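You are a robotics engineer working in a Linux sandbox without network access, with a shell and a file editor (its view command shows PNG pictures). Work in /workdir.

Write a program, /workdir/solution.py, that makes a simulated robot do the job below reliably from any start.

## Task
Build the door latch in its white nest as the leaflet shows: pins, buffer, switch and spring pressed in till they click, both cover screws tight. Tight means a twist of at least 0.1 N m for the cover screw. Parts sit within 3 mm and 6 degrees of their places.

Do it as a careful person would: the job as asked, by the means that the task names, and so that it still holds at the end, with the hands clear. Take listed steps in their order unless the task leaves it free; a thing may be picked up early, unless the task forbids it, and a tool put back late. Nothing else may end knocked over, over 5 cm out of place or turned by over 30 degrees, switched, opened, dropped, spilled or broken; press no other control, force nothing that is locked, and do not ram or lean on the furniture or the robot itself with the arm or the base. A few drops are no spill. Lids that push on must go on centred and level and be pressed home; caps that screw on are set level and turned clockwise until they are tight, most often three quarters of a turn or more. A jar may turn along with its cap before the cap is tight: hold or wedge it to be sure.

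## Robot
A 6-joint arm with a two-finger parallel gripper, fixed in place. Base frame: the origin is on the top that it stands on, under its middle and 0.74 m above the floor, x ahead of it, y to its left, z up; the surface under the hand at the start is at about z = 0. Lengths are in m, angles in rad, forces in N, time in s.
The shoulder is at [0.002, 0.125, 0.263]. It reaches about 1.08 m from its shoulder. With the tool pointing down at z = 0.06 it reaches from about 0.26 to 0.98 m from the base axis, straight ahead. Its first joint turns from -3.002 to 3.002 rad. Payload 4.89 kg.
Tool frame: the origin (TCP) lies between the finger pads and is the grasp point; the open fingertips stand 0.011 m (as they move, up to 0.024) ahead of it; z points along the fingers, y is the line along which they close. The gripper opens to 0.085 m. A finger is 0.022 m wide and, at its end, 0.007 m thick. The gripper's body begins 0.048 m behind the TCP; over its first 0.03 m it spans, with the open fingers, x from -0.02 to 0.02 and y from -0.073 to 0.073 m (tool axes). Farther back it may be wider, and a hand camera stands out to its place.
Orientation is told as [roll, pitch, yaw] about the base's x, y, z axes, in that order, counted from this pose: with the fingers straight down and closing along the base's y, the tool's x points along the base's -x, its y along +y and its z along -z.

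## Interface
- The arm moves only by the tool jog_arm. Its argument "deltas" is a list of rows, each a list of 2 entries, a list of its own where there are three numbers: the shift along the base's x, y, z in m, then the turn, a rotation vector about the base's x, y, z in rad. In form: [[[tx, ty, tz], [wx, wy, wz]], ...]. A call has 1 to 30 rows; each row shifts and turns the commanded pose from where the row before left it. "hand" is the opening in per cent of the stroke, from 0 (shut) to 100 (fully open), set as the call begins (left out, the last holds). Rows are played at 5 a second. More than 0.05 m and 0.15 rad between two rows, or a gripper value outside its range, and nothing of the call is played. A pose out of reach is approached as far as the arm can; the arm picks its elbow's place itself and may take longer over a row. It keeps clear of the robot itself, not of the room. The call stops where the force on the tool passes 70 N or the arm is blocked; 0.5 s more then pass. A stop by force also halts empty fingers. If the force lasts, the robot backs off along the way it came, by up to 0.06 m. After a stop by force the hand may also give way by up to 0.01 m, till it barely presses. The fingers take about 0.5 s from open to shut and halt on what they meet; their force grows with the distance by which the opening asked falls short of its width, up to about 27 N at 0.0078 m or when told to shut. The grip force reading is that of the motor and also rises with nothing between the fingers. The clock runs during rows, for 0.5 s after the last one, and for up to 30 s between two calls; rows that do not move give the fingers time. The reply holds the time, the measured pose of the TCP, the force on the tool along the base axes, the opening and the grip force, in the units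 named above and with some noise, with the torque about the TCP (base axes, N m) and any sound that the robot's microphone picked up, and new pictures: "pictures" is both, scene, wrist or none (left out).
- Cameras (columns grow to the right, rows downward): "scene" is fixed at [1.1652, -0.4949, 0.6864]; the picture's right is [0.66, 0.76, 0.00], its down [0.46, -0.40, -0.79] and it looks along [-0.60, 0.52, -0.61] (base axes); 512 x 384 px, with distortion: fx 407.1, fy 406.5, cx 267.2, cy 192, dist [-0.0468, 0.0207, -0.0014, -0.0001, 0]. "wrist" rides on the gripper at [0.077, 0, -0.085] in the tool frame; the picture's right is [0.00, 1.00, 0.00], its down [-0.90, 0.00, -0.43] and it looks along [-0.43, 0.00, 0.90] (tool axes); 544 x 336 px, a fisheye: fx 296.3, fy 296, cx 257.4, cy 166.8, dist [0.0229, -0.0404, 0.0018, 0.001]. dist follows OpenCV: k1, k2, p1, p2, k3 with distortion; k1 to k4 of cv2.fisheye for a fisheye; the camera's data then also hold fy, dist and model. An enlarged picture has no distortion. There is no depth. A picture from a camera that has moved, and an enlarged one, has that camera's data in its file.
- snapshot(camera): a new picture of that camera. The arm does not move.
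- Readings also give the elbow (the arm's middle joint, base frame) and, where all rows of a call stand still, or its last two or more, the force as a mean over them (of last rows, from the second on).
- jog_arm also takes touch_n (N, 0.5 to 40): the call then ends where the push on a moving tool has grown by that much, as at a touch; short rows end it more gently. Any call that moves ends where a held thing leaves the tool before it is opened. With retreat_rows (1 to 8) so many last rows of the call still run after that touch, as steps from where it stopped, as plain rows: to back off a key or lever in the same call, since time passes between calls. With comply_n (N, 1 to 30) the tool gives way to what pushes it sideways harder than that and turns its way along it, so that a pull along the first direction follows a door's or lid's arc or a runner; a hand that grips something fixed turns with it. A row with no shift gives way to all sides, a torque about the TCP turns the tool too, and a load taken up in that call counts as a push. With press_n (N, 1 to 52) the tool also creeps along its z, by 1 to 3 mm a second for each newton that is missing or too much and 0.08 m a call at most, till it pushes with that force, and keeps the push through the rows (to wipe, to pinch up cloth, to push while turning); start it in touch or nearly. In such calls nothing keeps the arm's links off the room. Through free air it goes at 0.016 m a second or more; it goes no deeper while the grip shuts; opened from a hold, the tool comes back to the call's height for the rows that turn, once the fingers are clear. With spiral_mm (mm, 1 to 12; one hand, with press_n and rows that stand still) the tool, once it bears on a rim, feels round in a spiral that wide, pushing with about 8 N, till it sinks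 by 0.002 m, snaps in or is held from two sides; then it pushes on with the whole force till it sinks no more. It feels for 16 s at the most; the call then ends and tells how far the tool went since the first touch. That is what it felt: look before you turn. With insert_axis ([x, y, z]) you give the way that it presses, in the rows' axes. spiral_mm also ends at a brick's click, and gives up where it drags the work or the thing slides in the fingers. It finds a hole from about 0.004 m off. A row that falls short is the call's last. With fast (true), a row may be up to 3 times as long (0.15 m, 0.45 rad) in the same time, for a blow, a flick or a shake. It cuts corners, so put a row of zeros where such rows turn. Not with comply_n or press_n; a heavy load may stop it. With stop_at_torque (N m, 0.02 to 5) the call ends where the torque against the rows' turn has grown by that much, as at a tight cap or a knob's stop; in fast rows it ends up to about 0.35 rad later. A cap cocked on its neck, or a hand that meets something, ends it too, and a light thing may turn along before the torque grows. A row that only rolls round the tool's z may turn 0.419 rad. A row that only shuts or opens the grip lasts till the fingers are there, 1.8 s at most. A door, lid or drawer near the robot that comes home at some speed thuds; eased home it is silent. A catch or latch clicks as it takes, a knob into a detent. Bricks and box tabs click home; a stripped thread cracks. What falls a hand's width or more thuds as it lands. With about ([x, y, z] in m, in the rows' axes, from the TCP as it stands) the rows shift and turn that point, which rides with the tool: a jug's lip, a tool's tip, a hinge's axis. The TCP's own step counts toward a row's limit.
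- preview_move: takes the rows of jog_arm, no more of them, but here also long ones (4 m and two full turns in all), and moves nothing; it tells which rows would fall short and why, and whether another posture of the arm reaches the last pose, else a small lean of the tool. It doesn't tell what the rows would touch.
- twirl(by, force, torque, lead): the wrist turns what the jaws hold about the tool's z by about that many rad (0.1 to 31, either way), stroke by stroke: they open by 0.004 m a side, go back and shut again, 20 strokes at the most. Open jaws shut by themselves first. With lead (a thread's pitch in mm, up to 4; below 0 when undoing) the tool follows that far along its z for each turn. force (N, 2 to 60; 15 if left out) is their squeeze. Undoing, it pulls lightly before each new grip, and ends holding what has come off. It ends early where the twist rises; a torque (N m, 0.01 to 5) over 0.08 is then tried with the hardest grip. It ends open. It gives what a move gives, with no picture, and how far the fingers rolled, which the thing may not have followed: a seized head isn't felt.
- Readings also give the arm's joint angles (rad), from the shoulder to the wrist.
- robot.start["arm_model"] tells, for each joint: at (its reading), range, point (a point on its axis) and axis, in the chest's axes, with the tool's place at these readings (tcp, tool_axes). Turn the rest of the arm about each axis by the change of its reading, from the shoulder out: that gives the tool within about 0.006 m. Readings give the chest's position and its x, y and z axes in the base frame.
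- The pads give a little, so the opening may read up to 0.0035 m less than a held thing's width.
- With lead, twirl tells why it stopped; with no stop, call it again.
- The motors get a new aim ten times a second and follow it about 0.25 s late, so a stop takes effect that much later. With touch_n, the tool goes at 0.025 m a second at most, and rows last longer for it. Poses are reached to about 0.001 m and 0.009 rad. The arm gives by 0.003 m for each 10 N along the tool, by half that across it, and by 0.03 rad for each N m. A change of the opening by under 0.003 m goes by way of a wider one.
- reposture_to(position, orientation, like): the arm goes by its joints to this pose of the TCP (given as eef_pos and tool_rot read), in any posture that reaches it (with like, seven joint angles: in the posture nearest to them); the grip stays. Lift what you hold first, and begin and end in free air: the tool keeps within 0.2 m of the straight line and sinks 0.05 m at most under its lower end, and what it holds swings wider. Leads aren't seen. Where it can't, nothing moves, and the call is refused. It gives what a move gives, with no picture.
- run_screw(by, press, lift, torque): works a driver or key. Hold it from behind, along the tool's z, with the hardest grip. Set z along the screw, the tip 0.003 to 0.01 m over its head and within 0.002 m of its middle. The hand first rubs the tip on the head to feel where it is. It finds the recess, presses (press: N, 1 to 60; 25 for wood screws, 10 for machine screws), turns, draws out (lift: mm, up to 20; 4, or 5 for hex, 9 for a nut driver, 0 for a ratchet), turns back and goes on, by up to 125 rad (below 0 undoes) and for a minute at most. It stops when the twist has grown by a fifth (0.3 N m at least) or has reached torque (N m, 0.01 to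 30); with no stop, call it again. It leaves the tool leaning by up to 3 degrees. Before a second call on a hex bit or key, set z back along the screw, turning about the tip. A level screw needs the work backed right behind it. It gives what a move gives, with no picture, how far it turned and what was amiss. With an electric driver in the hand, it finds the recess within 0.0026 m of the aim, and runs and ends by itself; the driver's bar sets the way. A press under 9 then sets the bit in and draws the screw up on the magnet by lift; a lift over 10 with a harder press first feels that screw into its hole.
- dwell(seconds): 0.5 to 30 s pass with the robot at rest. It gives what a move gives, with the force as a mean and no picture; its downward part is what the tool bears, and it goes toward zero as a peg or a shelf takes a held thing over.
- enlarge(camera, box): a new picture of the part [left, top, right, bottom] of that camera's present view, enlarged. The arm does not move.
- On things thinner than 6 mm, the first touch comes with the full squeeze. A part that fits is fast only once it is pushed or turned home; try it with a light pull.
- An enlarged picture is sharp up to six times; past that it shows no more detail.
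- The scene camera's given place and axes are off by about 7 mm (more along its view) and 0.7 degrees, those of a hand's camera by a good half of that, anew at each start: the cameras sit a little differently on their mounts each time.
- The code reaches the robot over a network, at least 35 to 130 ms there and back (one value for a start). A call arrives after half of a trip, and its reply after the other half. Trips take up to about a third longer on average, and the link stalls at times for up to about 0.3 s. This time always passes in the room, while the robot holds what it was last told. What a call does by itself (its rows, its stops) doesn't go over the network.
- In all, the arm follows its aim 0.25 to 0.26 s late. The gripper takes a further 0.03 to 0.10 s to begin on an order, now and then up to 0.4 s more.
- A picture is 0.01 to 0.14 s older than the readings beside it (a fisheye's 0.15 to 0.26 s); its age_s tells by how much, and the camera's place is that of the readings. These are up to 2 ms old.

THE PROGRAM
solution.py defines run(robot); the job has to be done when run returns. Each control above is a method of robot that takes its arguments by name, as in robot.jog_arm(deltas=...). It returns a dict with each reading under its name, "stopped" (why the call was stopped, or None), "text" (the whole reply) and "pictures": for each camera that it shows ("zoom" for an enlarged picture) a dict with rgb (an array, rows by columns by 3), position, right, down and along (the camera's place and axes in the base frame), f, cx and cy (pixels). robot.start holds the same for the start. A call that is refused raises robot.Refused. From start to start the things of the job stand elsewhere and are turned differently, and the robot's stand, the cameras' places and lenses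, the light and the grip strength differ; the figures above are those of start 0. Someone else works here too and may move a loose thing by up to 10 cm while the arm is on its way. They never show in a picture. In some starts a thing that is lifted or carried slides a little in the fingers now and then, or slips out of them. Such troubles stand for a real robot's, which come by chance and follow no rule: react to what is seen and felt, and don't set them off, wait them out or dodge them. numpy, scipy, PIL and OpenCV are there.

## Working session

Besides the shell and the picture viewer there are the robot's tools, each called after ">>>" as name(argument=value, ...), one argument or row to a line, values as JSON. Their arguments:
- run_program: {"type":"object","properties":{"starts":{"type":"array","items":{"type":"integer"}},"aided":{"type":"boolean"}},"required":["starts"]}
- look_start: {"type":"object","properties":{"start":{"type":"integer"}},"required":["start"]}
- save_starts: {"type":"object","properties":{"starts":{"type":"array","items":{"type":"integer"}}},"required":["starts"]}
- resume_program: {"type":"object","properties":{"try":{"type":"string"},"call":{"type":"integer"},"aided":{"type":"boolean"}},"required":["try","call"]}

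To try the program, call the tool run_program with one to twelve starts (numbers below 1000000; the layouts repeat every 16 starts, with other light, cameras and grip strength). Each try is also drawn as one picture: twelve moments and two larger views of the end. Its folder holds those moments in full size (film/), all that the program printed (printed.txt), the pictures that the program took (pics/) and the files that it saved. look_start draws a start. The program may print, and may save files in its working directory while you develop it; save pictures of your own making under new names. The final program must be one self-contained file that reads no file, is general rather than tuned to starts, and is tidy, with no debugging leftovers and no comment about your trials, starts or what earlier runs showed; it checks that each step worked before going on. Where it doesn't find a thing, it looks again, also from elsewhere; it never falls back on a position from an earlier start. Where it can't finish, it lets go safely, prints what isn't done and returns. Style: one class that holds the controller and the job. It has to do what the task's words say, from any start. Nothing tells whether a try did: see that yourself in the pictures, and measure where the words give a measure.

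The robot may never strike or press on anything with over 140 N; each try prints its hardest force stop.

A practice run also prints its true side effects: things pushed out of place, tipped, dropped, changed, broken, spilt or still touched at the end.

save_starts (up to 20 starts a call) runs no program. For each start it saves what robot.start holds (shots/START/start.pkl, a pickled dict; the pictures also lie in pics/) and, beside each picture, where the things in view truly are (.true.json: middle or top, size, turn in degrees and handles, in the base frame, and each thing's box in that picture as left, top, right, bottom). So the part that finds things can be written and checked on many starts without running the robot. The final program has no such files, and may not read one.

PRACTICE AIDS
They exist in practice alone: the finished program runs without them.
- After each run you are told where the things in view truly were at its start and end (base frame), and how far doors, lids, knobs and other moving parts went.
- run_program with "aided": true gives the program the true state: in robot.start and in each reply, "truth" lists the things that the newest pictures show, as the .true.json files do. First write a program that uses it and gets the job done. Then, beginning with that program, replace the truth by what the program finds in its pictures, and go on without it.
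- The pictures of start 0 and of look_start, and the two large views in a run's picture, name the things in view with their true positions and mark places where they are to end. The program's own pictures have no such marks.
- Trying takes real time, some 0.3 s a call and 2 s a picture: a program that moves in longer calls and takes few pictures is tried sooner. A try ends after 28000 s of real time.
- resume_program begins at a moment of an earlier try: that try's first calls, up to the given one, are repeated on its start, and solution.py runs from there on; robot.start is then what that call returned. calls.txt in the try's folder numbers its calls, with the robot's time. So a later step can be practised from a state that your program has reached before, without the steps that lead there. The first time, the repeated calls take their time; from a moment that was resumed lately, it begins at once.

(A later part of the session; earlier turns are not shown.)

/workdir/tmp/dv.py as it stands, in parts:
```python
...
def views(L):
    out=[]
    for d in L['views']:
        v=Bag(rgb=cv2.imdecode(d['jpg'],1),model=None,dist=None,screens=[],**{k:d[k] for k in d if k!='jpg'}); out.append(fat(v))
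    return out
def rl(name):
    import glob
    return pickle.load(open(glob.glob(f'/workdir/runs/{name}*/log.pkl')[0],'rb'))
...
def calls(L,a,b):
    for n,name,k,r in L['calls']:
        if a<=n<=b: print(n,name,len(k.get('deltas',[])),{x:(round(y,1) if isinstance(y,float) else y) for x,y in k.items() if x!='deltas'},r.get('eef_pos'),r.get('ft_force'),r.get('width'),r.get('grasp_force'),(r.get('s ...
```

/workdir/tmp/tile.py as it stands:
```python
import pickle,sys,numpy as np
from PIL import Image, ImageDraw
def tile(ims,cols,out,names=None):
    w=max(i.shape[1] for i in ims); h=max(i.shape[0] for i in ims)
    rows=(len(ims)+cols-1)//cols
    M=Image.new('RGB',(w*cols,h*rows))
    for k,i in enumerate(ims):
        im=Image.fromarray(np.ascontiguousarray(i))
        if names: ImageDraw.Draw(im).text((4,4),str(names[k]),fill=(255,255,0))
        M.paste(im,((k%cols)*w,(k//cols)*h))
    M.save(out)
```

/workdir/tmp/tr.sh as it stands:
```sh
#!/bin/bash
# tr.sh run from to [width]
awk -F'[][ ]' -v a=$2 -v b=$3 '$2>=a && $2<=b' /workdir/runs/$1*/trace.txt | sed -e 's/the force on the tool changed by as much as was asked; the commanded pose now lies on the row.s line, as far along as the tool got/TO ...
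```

```bash
cd /workdir; for r in 013 014 015 016 017; do echo == $r; head -12 runs/${r}_start3/trace.txt | cut -c1-170; done; python3 - <<'EOF'
import sys; sys.path.insert(0,'tmp')
from dv import *
L=rl('013_start3'); calls(L,28,45)
EOF
```

```text
== 013
[29 52s]     preview_move {} | would fall short: row 1 (row 1: the arm would meet the robot's body; short by 0.075 m and 0.052 rad; no clear posture reaches the last pose
[29 52s] preview {'stopped': None, 'text': "would fall short: row 1 (row 1: the arm would meet the robot's body; short by 0.075 m and 0.052 rad; no clear posture reaches 
[30 52s]     preview_move {} | would fall short: row 1 (row 1: the arm would meet the robot's body; short by 0.088 m and 0.524 rad; no clear posture reaches the last pose
[30 52s] preview {'stopped': None, 'text': "would fall short: row 1 (row 1: the arm would meet the robot's body; short by 0.088 m and 0.524 rad; no clear posture reaches 
[31 52s]     preview_move {} | would fall short: row 1 (row 1: joint 3 at its end (1 is at the shoulder); short by 0.226 m and 0.628 rad; no clear posture reaches the las
[31 52s] preview {'stopped': None, 'text': 'would fall short: row 1 (row 1: joint 3 at its end (1 is at the shoulder); short by 0.226 m and 0.628 rad; no clear posture re
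[33 57s] found frame 363.52 47.80 -0.00 /-0.0 -0.0 -174.9;
[33 57s] plan (np.float64(1.8), '0.00 40.30 32.07 /0.0 180.0 0.0;', 12.4) 0.4
[46 83s] hover True 4.0 0.66 0.67 -0.04 /1.1 0.2 -0.1; 0.5
[49 86s] MARK above frame real 32 cpu 2
[49 86s] before 1.27 1.21 12.01 /0.2 -0.5 0.2; [ 0.3  0.3 -3.3]
[50 90s] after -0.40 0.03 5.23 /-1.9 -0.3 -0.4; [-1.1  0.5 -1.1] [-0.07, 0.0, 0.0] 4.0
== 014
[29 56s] z30 az-45: l0y0=280 l0y90=280 l0y-90=280 l0y150=290(joint 6 at its end (1 ) l15y0=210 l-20y0=350
[29 56s] z30 az-20: l0y0=270 l0y90=280 l0y-90=270 l0y150=290(joint 6 at its end (1 ) l15y0=210 l-20y0=350
[29 56s] z30 az0: l0y0=280 l0y90=280 l0y-90=270 l0y150=290(joint 6 at its end (1 ) l15y0=210 l-20y0=350
[29 56s] z30 az20: l0y0=280 l0y90=270 l0y-90=270 l0y150=290(joint 6 at its end (1 ) l15y0=210 l-20y0=350
[29 56s] z30 az40: l0y0=280 l0y90=280 l0y-90=270 l0y150=290(joint 6 at its end (1 ) l15y0=210 l-20y0=350
[29 56s] z30 az60: l0y0=270 l0y90=270 l0y-90=270 l0y150=290(joint 6 at its end (1 ) l15y0=210 l-20y0=350
[29 56s] z30 az80: l0y0=270 l0y90=270 l0y-90=270 l0y150=290(joint 6 at its end (1 ) l15y0=200 l-20y0=350
[29 56s] z30 az100: l0y0=270 l0y90=270 l0y-90=270 l0y150=290(joint 6 at its end (1 ) l15y0=210 l-20y0=350
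[29 56s] z150 az-45: l0y0=220 l0y90=220 l0y-90=220 l0y150=290(joint 6 at its end (1 ) l15y0=150 l-20y0=330
[29 56s] z150 az-20: l0y0=220 l0y90=220 l0y-90=220 l0y150=290(joint 6 at its end (1 ) l15y0=150 l-20y0=330
[29 56s] z150 az0: l0y0=220 l0y90=220 l0y-90=220 l0y150=290(joint 6 at its end (1 ) l15y0=150 l-20y0=330
[29 56s] z150 az20: l0y0=220 l0y90=220 l0y-90=220 l0y150=290(joint 6 at its end (1 ) l15y0=150 l-20y0=330
== 015
[30 57s] plan frame 363.50 47.71 -0.00 /-0.0 -0.0 -174.9; 1 (1.1, '0.00 40.30 32.07 /0.0 180.0 0.0;', 12.4) 0.3
[40 75s] pick True 4.1
[42 81s] hold -0.19 0.15 0.04 /-0.4 -0.2 0.1; 0.3249930182987797
[47 87s]     jog_arm {'touch_n': 5} | stopped in row 5: the force on the tool changed by as much as was asked; the commanded pose now lies on the row's line, as far along
[48 90s]     jog_arm {'press_n': 7, 'spiral_mm': 3, 'insert_axis': [0, 0, -1]} | the tool went since the first touch: [-0.0007, -0.0004, -0.0061] / stopped in row 3: it s
[48 90s] lower True -0.28 -0.39 0.59 /-0.7 -0.4 0.1; [-0.6 -0.4 -2.4] False
[55 102s]     jog_arm {'touch_n': 4} | stopped in row 9: the force on the tool changed by as much as was asked; the commanded pose now lies on the row's line, as far alon
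[57 105s] press_home -0.16 False
[58 105s] inspect True 0.00 0.00 0.00 /-0.0 0.0 -0.1; [([0.02, 0.043], 0.0, 0)]
[58 105s] MARK frame real 53 cpu 2
[62 113s] plan pin 551.52 155.09 -0.03 /0.0 -0.0 -1.8; 24 (0.3, '0.00 0.00 33.20 /0.0 180.0 0.0;', 19) 0.1
[73 132s] pick True 9.6
== 016
[166 300s] plunger 2.5 30 1 exact (5, array([ 0.1, -0.5,  0.2]))
[167 301s]  soft 16.8 [-0.5 -0.3  0.6] 4.5 0.36 0.14 0.28 /-0.4 -0.2 0.1;
[168 302s]  hard 16.8 [-0.2  0.6  0.5] 24.0 0.36 0.14 0.28 /-0.4 -0.2 0.1;
[170 304s] hold 0.13 0.14 0.04 /-0.1 0.3 -0.3; 0.9479297789479282
[170 304s]  lifted 16.8 [([0.516, 0.377, 0.021], [0.013, 0.03], -60.0, 1)]
[174 309s]  after [([0.516, 0.377, 0.008], [0.0, 0.017], -60.0, 0)]
[189 326s] plunger 1.6 30 1 exact (10, array([-0.9,  0.5, -0.3]))
[190 327s]  soft 16.9 [-0.3  0.6  0.4] 4.5 -0.91 0.28 -0.33 /-0.4 -0.2 -0.2;
[191 328s]  hard 16.9 [ 0.6  1.  -0.5] 23.1 -0.91 0.28 -0.33 /-0.4 -0.2 -0.2;
[193 330s] hold 0.17 0.20 -0.06 /-0.2 -1.7 -0.2; 0.9405377902414489
[193 330s]  lifted 16.9 [([0.516, 0.378, 0.02], [0.011, 0.029], -60.0, 2)]
[205 344s]  after [([0.517, 0.378, 0.008], [0.0, 0.017], -59.0, 0)]
== 017
[155 279s] 3.54 -3.50 37.70 /-0.0 -150.0 -0.0; 3.6775179508749405
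[155 279s] -1.54 -3.50 37.70 /0.0 150.0 0.0; 3.7606529819766408
[155 279s] -1.54 -3.50 37.70 /173.9 -0.0 46.6; 4.447469322004879
[155 279s] 3.54 -3.50 37.70 /-173.9 0.0 46.6; 4.813877841174616
[165 298s] exact (3, array([0.6, 0.1, 0.3]))
[167 301s]  hard 17.1 [-0.6  0.1  0.2] 24.2 -0.43 0.51 -0.29 /0.2 0.2 0.1;
[170 306s] hold -1.01 0.20 -0.17 /-0.4 -1.8 -0.3; 0.9052213739784847
[170 306s] [([0.473, 0.289, 0.049], [0.04, 0.057], 0.0, 2)]
[170 306s] MARK above real 41 cpu 5
[175 313s] exact (5, array([-0.2,  0.1, -0.9]))
[176 314s]     jog_arm {'touch_n': 3} | stopped in row 5: the force on the tool changed by as much as was asked; the commanded pose now lies on the row's line, as far alo
[176 314s] touch -0.78 -0.45 1.58 /0.1 0.2 0.2; [-0.8 -0.4  0.1]
28 jog_arm 1 {'hand': 100.0} [0.5089, 0.2358, 0.1477] [-0.3, 0.1, -0.1] 0.0854 0.0  
29 preview_move 1 {} None None None None  
30 preview_move 1 {} None None None None  
31 preview_move 1 {} None None None None  
32 jog_arm 21 {'hand': 100.0} [0.3924, 0.0362, 0.1556] [-0.6, 0.0, 0.6] 0.0854 0.1  
33 enlarge 0 {'camera': 'wrist', 'box': [141, 21, 368, 249]} None None None None  
34 jog_arm 26 {'hand': 14.6} [0.3663, 0.0084, 0.0751] [0.0, 0.5, 0.7] 0.0125 0.2  
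35 enlarge 0 {'camera': 'wrist', 'box': [59, 41, 294, 276]} None None None None  
36 jog_arm 3 {'hand': 14.6} [0.3673, 0.0062, 0.0589] [0.0, -0.2, 0.2] 0.0125 0.1  
37 jog_arm 3 {'hand': 14.6} [0.3678, 0.0071, 0.0577] [-0.2, 0.2, -0.1] 0.0125 0.0  
38 jog_arm 3 {'hand': 14.6} [0.3678, 0.0071, 0.0577] [-0.9, -1.1, 0.0] 0.0125 0.1  
39 jog_arm 8 {'hand': 14.6, 'touch_n': 4} [0.3666, 0.008, 0.03] [-1.8, -0.6, -2.2] 0.0125 0.1  
40 jog_arm 3 {'hand': 14.6} [0.3672, 0.0076, 0.0329] [-0.4, 0.4, 0.2] 0.0125 0.0  
41 jog_arm 3 {'hand': 14.6} [0.3675, 0.0065, 0.033] [-0.5, 0.4, 0.2] 0.0125 0.0  
42 jog_arm 3 {'hand': 14.6} [0.3684, 0.0071, 0.0319] [0.3, 0.6, 0.1] 0.0125 0.0  
43 jog_arm 3 {'hand': 0.0} [0.3686, 0.0071, 0.0318] [0.1, 0.1, -0.5] 0.004 24.3  
44 jog_arm 5 {'hand': 0.0} [0.3688, 0.0067, 0.0683] [-0.2, 1.0, -3.8] 0.004 24.2  
45 jog_arm 28 {'hand': 0.0} [0.5005, 0.3111, 0.0724] [-1.2, 0.3, -4.5] 0.004 23.9  
```

```bash
cd /workdir; python3 - <<'EOF'
import sys; sys.path.insert(0,'tmp')
from dv import *
L=rl('034_start3'); V=views(L)
ims=[v.rgb for v in V if v.n in (38,63,85)]+[v.rgb for v in V if v.n>181][:3]
print([(v.n) for v in V if v.n>176], [ (t['name'],t['centre'],t['yaw'],t['tilt'],t['foot_top_z']) for t in V[-1].truth if 'switch' in t['name']])
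ims=[cv2.resize(i,(480,480)) for i in ims]
im=np.vstack([np.hstack(ims[:3]),np.hstack(ims[3:6])]); cv2.imwrite('tmp/a.png',im[...,::-1])
EOF
```

```text
[183, 185, 187, 189] [('micro switch', [0.498, 0.347, 0.006], -62.0, 37, [-0.007, 0.019])]
```

View /workdir/tmp/a.png

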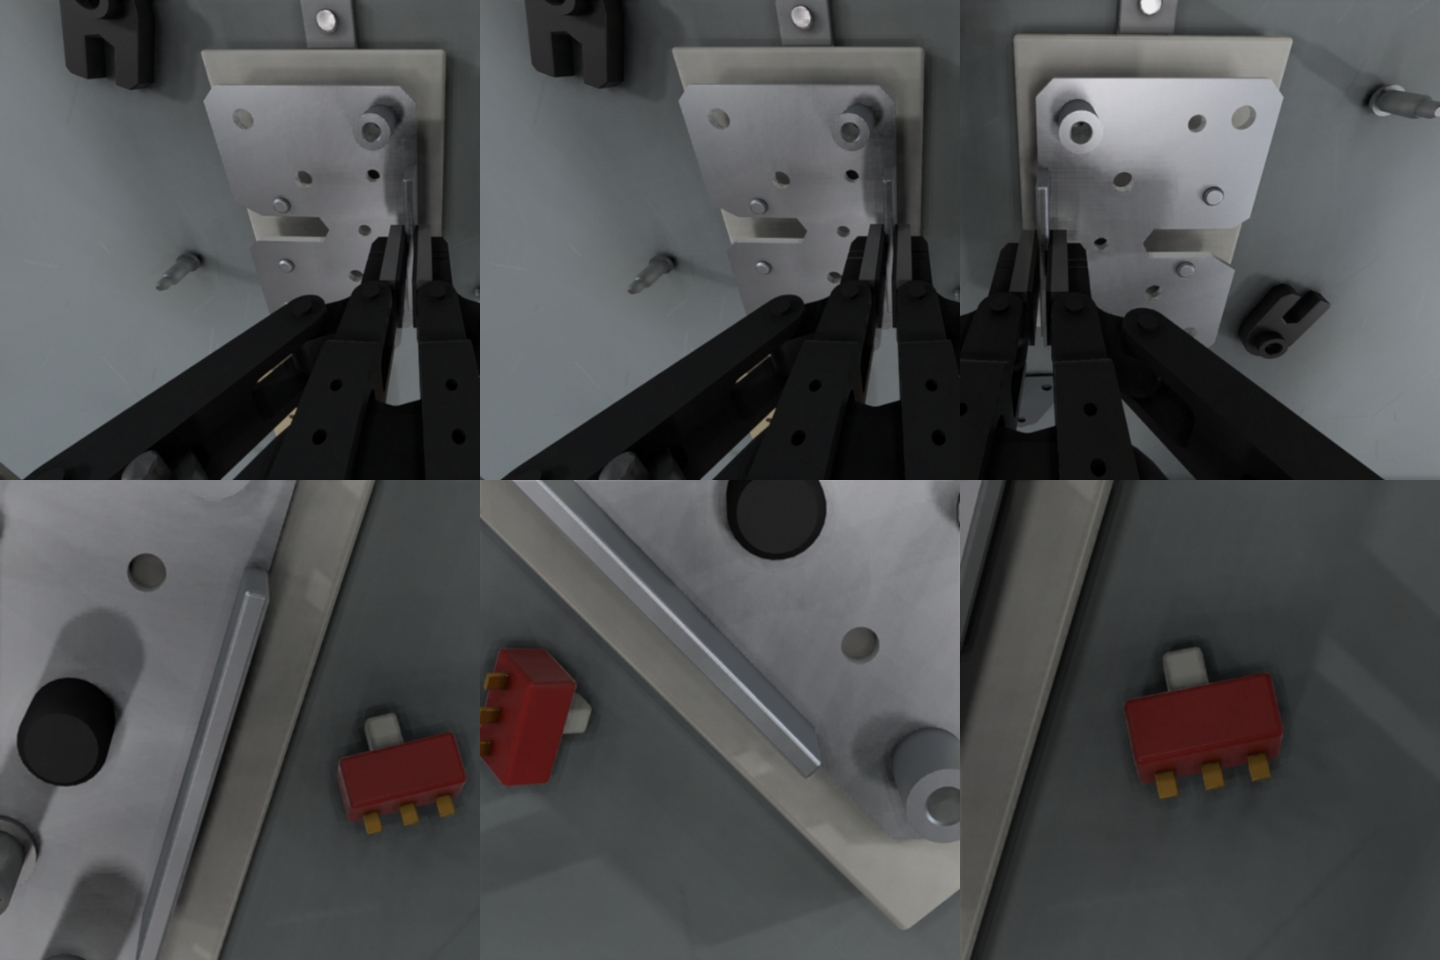

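```bash
cd /workdir; tmp/tr.sh 015_start3 125 200 170 | head -40; echo; tmp/tr.sh 016_start3 0 999 150 | head -50; ls tmp/*.png | head -50
```

```text
[135 244s] pick True 14.6
[137 248s] hold -0.24 0.32 0.04 /-0.3 0.0 0.0; 0.8061623055704177
[141 253s]  {touch_n: 5} | row 5: TOUCH F [-0.3, 0.3, 0.3] w 0.0146
[142 255s]  {press_n: 12, spiral_mm: 3} | went: [-0.0002, 0.0002, -0.0029] / heard: snap / row 3: SANK F [-0.7, -0.1, 1.5] w 0.0146
[142 255s] lower True 0.34 -0.08 -0.70 /0.0 -0.4 -0.2; [-0.7 -0.1  1.5] True
[147 266s]  {touch_n: 4} | row 8: TOUCH F [0.7, -0.7, 1.2] w 0.0001
[149 270s] press_home -0.01 True
[150 270s] inspect True 0.00 0.00 0.00 /0.0 0.0 0.0; [([0.02, 0.038], 31.0, 0)]
[150 270s] MARK buffer real 210 cpu 11
[154 277s] plan switch 517.96 378.23 0.02 /0.0 -0.0 -60.0; 1 None 2.1
[154 277s] Traceback (most recent call last):

[166 300s] plunger 2.5 30 1 exact (5, array([ 0.1, -0.5,  0.2]))
[167 301s]  soft 16.8 [-0.5 -0.3  0.6] 4.5 0.36 0.14 0.28 /-0.4 -0.2 0.1;
[168 302s]  hard 16.8 [-0.2  0.6  0.5] 24.0 0.36 0.14 0.28 /-0.4 -0.2 0.1;
[170 304s] hold 0.13 0.14 0.04 /-0.1 0.3 -0.3; 0.9479297789479282
[170 304s]  lifted 16.8 [([0.516, 0.377, 0.021], [0.013, 0.03], -60.0, 1)]
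[174 309s]  after [([0.516, 0.377, 0.008], [0.0, 0.017], -60.0, 0)]
[189 326s] plunger 1.6 30 1 exact (10, array([-0.9,  0.5, -0.3]))
[190 327s]  soft 16.9 [-0.3  0.6  0.4] 4.5 -0.91 0.28 -0.33 /-0.4 -0.2 -0.2;
[191 328s]  hard 16.9 [ 0.6  1.  -0.5] 23.1 -0.91 0.28 -0.33 /-0.4 -0.2 -0.2;
[193 330s] hold 0.17 0.20 -0.06 /-0.2 -1.7 -0.2; 0.9405377902414489
[193 330s]  lifted 16.9 [([0.516, 0.378, 0.02], [0.011, 0.029], -60.0, 2)]
[205 344s]  after [([0.517, 0.378, 0.008], [0.0, 0.017], -59.0, 0)]
[214 354s] plunger 1.6 0 1 exact (2, array([ 0.3, -0.1,  0.2]))
[215 356s]  soft 14.8 [ 0.   0.3 -0.1] 0.3 0.30 -0.22 0.10 /0.1 -0.0 0.1;
[216 357s]  hard 10.6 [-0.5  0.5  1.6] 26.5 0.35 -0.30 -0.30 /0.1 -0.0 0.1;
[218 359s] hold 0.23 -0.05 0.01 /-0.1 0.3 -0.2; 0.19824486314453765
[218 359s]  lifted 10.5 [([0.517, 0.376, 0.018], [0.008, 0.029], -60.0, 13)]
[231 375s]  after [([0.51, 0.374, 0.006], [-0.006, 0.018], -60.0, 38)]
[232 375s] lost
tmp/a.png
tmp/b.png
tmp/l1.png
tmp/l2.png
tmp/l3.png
tmp/m0.png
tmp/m1.png
tmp/m2.png
tmp/o.png
tmp/p0.png
tmp/p1.png
tmp/p2.png
tmp/p3.png
```

View /workdir/tmp/l1.png

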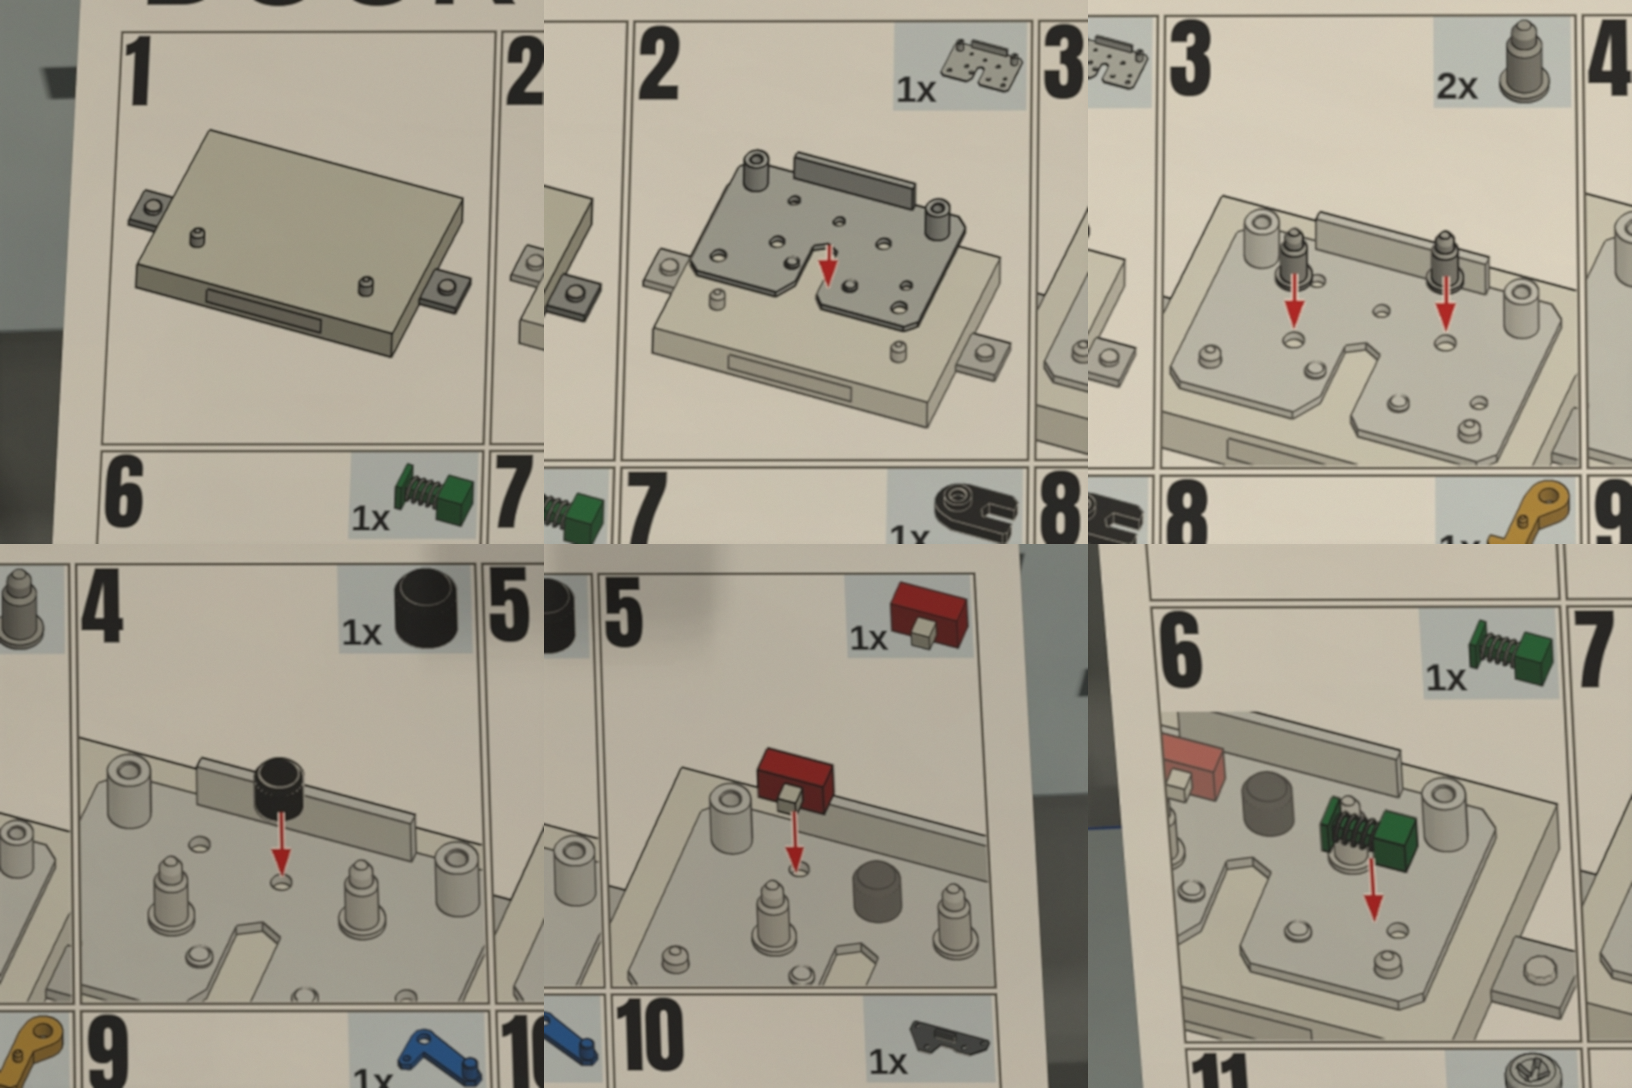

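```bash
cd /workdir; cat src/x_b.py src/x_c.py | cut -c1-260; python3 -c "
import cv2
for n in ('l1','l2','l3'): print(cv2.imread(f'tmp/{n}.png').shape)"
```

```text
import re
def run(robot):
    b=Dev(robot); say=b.say; out=[]
    try:
        foot=b.arm.foot*(1,1,0)
        b.travel(flat(560,100,300)@FINGERS_DOWN)
        for z in (30,150,300):
          for az in (-45,-20,0,20,40,60,80,100):
            line=f'z{z} az{az}:'
            for lean in (0,15,-20):
              for yaw in (0,90,-90,150):
                if lean and yaw: continue
                T=lambda r,zz: shifted(flat(0,0,0,np.radians(az))@pose((r,0,zz),(0,np.radians(lean),0))@flat(0,0,0,np.radians(yaw))@FINGERS_DOWN,foot)
                path=b.arc(b.tool,T(480,300)); path=path[::-1][::6][::-1]+[T(480,z)]; k=len(path); rs=np.arange(370,140,-10); path+=[T(r,z) for r in rs]
                rows=[[((g[:3,3]-l[:3,3])/1000).tolist(),rotvec(g@inv(l)).tolist()] for l,g in zip([b.tool]+path,path)][:30]
                r=b.spy.r.preview_move(deltas=rows); t=r.get('would fall short')
                m=re.search(r'row (\d+): ([^;]*);',t) if t else None
                i=int(m.group(1))-1-k if m else None
                line+=f" l{lean}y{yaw}={'ok' if not m else (rs[i] if i>=0 else 'path')}{'' if not m or 'body' in t else '('+m.group(2)[:22]+')'}"
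                if not t and not out: out.append(1); say(r['text'])
            say(line)
    except Exception:
        say(traceback.format_exc())
def run(robot):
    b=Dev(robot); say=b.say
    def tr(k): return [(t['centre'],t['foot_top_z'],t['yaw'],t['tilt']) for t in b.spy.truth or [] if k in t['name']]
    def exact(goal,tol=0.35,xy=0.7):
        for i in range(10):
            b.jog(b.line(b.tool,goal,10),settle=2)
            e=(goal-b.tool)[:3,3]
            if abs(e[2])<tol and np.linalg.norm(e[:2])<xy: break
        return i+1,e.round(1)
    try:
        step=STEPS[4]; seat=b.fixed["nest"].where @ flat(0, 0, NEST_TOP) @ step.seat
        part=b.find('switch'); w=16.5; best=None
        for ang in (0,np.pi):
            for sg in (1,-1):
                h=flat(1,-3.5,11.3,ang)@pose(turn=(0,np.radians(30)*sg,0))@FINGERS_DOWN@pose((11*sg,0,-tip_reach(w)))
                c=b.hazard(part.where@h,hand_boxes(w,w+7),b.obstacles(part,part.where[:3,3]))+b.hazard(shifted(seat,15*UP)@h,hand_boxes(w,w+7),b.obstacles(part,seat[:3,3]))
                say(fmt(h),c)
                if best is None or c<best[0]: best=(c,h)
        h=best[1]; b.opening=w+7
        b.travel(shifted(part.where@h,40*UP))
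        seen=b.best_fit('switch',[part.where],[b.look(apply(part.where,part.shape.hull))],(1,1,*ON_TABLE[2:])); part.where=seen.where
        g=part.where@h
        b.move(shifted(g,8*UP)); say('exact',exact(g))
        b.set_opening(w-1.5); b.set_opening(0); say(' hard',b.width,b.force,b.reply['grasp_force'],fmt(inv(g)@b.tool))
        b.loose=[t for t in b.loose if t is not part]
        b.held=Bag(kind='switch',shape=part.shape,where=shifted(inv(h),(inv(b.tool)@g)[:3,3]*(1,0,1)),width=w,reading=b.width); b.rise()
        b.travel(b.carrying(seat,20)); b.look_at_hold(); say(tr('switch')); b.mark('above')
        say('exact',exact(b.carrying(seat,7),1,0.4))
        b.jog(b.line(b.tool,b.carrying(seat,-1),2),2,touch_n=3); say('touch',fmt(inv(seat)@b.tool@b.held.where),b.force)
        b.look_at_hold(); say(tr('switch'))
        b.jog([],3,press_n=6,spiral_mm=2,insert_axis=[0,0,-1]); say('spiral',fmt(inv(seat)@b.tool@b.held.where),b.force,b.clicked)
        b.look_at_hold(); say(tr('switch'))
        b.set_opening(w+3); say('open',b.width,b.force,fmt(inv(seat)@b.tool@b.held.where)); b.held=None; b.look(apply(seat,part.shape.hull)); say(tr('switch'))
        b.rise(); part=b.thing('switch',seat); b.built.append(part); b.inspect(part)
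        b.clicked=False; b.press_home(part,step); b.inspect(part); b.mark('switch')
        for step in STEPS[len(b.built):11]:
            b.tag=step.kind; b.install(step); b.mark(step.kind)
    except Exception:
        say(traceback.format_exc())
    b.save()
(1088, 1632, 3)
(1088, 1632, 3)
(544, 1088, 3)
```

```bash
cd /workdir; python3 - <<'EOF'
import sys; sys.path.insert(0,'tmp')
from dv import *
E=[];A=[]
for run in ('034_start3','034_start0','034_start6','034_start12'):
    L=rl(run); cmd=np.array(L['start']['eef_pos'])*1000; ser=[]; prev=cmd.copy()
    for n,name,k,r in L['calls']:
        if name!='jog_arm': continue
        d=np.array(k['deltas']); cmd=cmd+d[:,0].sum(0)*1000; m=np.array(r['eef_pos'])*1000
        if r['stopped'] or 'press_n' in k or 'out of reach' in r['text']:
            cmd=m.copy(); E.append(ser); ser=[]
        elif np.abs(d).sum()>0: ser.append(np.r_[m-cmd,np.linalg.norm(d[:,0].sum(0))*1000,n,'touch_n' in k,r['width']*1000])
    E.append(ser)
print(np.array(E[0])[:45])
for ser in E:
    if len(ser)>8:
        s=np.array(ser)[:,:3]; s=s-s.mean(0); A.append(s)
print('sd',np.vstack(A).std(0))
for lag in (1,2,3): print(lag,np.vstack([a[lag:]*a[:-lag] for a in A]).mean(0)/np.vstack(A).var(0))
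EOF
```

```text
[[ -1.3   -1.1    0.    25.6    1.     0.    85.4 ]
 [ -0.3   -0.73   0.12 314.54   2.     0.    85.4 ]
 [  1.28   0.39   0.16 375.59   4.     0.    85.4 ]
 [ -1.28  -1.11   0.39 229.4    6.     0.    85.4 ]
 [ -0.97  -2.25   0.62 226.03   8.     0.    85.4 ]
 [ -0.76   0.21   1.36 186.37  10.     0.    85.4 ]
 [ -1.44  -0.53   0.69 251.03  12.     0.    85.4 ]
 [  0.33   0.16   0.13 197.01  14.     0.    85.4 ]
 [ -0.24   0.31  -0.04 221.48  16.     0.    85.4 ]
 [ -0.54  -0.84  -0.41 245.21  18.     0.    85.4 ]
 [ -0.89  -0.04   2.13 388.6   20.     0.    85.4 ]
 [  0.3   -0.66  -0.02  93.17  22.     0.    85.4 ]
 [ -1.07   0.54  -0.76 188.87  24.     0.    85.4 ]
 [ -0.26   0.19   0.4   67.42  26.     0.    85.4 ]
 [ -0.44   0.09  -0.79 232.56  28.     0.    85.4 ]
 [  0.06  -0.39  -0.96  88.86  30.     0.    12.  ]
 [  1.11  -1.31  -1.22  13.85  32.     0.    12.  ]
 [  1.26  -0.83  -0.88   1.42  33.     0.    12.  ]
 [  0.81  -0.84  -0.83  28.35  34.     1.    12.  ]
 [  0.61  -0.74  -1.93  36.    36.     0.     3.8 ]
 [ -0.08  -1.59  -0.01 331.65  37.     0.     3.8 ]
 [  0.62   0.21  -0.01  40.    39.     0.     3.8 ]]
sd [0.85 0.8  1.26]
1 [0.34 0.28 0.59]
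2 [ 0.1  -0.    0.35]
3 [ 0.07 -0.05  0.11]
```

```bash
cd /workdir; python3 - <<'EOF'
import sys; sys.path.insert(0,'tmp')
from dv import *
P=[];shown=0
for run in ('034_start3','034_start0','034_start6','034_start12'):
    L=rl(run); cmd=np.array(L['start']['eef_pos'])*1000; ser=[]
    def flush():
        global ser,shown
        if len(ser)>=3:
            P.append(np.array(ser))
            if len(ser)>=6 and shown<4: shown+=1; print(np.array(ser))
        ser=[]
    for n,name,k,r in L['calls']:
        if name!='jog_arm': continue
        d=np.array(k['deltas']); sh=d[:,0].sum(0)*1000; cmd=cmd+sh; m=np.array(r['eef_pos'])*1000
        if r['stopped'] or 'press_n' in k or 'out of reach' in r['text']:
            cmd=m.copy(); flush()
        elif np.abs(d).sum()>0:
            if np.linalg.norm(sh)>45: flush()
            ser.append(np.r_[m-cmd,sh,n])
for lag in (1,2,3):
    D=np.vstack([p[1+lag:,:3]-p[1:-lag,:3] for p in P if len(p)>lag+1]); print(lag,len(D),'sd of diff/sqrt2',D.std(0)/2**.5)
D=np.vstack([p[1:2,:3]-p[0:1,:3] for p in P]); print('first',D.mean(0),D.std(0)/2**.5)
X=np.vstack([p[2:,3:6] for p in P]); Y=np.vstack([p[2:,:3]-p[1:-1,:3] for p in P]); m=np.abs(X).max(1)<4
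print(m.sum(),[np.polyfit(X[m,i],Y[m,i],1) for i in range(3)], Y[m].std(0))
EOF
```

```text
[[ -0.07  -0.13   0.83  -7.9  -23.47 -82.53  43.  ]
 [ -1.59   0.71   1.08   0.61  -0.04 -14.54  45.  ]
 [ -0.8    0.85   1.42   1.51  -0.84  -0.24  46.  ]
 [  0.39   0.59   1.26  -0.79  -0.14 -28.34  47.  ]
 [ -0.03   0.33   1.1   -1.19   0.26   0.16  48.  ]
 [ -0.53   0.23   1.1    0.     0.    36.    50.  ]]
[[  0.36   0.36  -0.57 -10.7  -18.47 -82.63  54.  ]
 [ -0.6    0.18   0.08   0.27  -0.72 -13.04  56.  ]
 [  0.43  -0.7   -1.08   0.97   0.18 -28.64  57.  ]
 [  0.56   0.42  -1.34  -1.03   0.88   1.16  58.  ]
 [  0.2    0.63  -1.1   -0.13  -1.12   0.26  59.  ]
 [  0.2    0.83  -0.7    0.     0.    36.    61.  ]]
[[ -0.77   0.41  -0.15 -13.29 -27.73 -81.53  75.  ]
 [ -1.2    1.03   0.79  -0.77  -1.62 -13.15  77.  ]
 [ -0.43   0.85   0.74   0.43  -0.62 -28.95  78.  ]
 [ -0.65   0.17   0.28  -0.77   0.18   0.05  79.  ]
 [ -0.18   0.19   0.93   0.23   0.68   0.45  80.  ]
 [ -0.81   0.51   0.77  -0.47  -0.02  -0.65  81.  ]
 [ -0.21  -0.39   0.87   0.     0.    36.    83.  ]]
[[ -0.26   0.86  -0.01 116.65 300.25   9.58  84.  ]
 [ -0.94   0.95  -0.44   0.08  -1.08 -11.07  86.  ]
 [ -0.83   0.13  -0.07   0.68  -0.08   0.43  87.  ]
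 [ -0.81   0.81  -0.09  -0.12   0.82  -0.37  88.  ]
 [ -0.7   -0.11   0.68  -0.02  -0.68   0.03  89.  ]
 [  0.32  -0.23   0.05  -0.12   0.92  -0.77  90.  ]
 [ -0.37  -0.35   0.42  -1.02   0.12   0.63  91.  ]
 [ -0.35   0.13   0.49   0.68   0.12  -0.37  92.  ]]
1 372 sd of diff/sqrt2 [0.46 0.46 0.52]
2 269 sd of diff/sqrt2 [0.59 0.59 0.79]
3 191 sd of diff/sqrt2 [0.61 0.65 1.03]
first [0.05 0.07 0.04] [0.68 0.58 1.06]
187 [array([0.05, 0.02]), array([ 0.06, -0.  ]), array([-0.12, -0.02])] [0.5  0.49 0.69]
```

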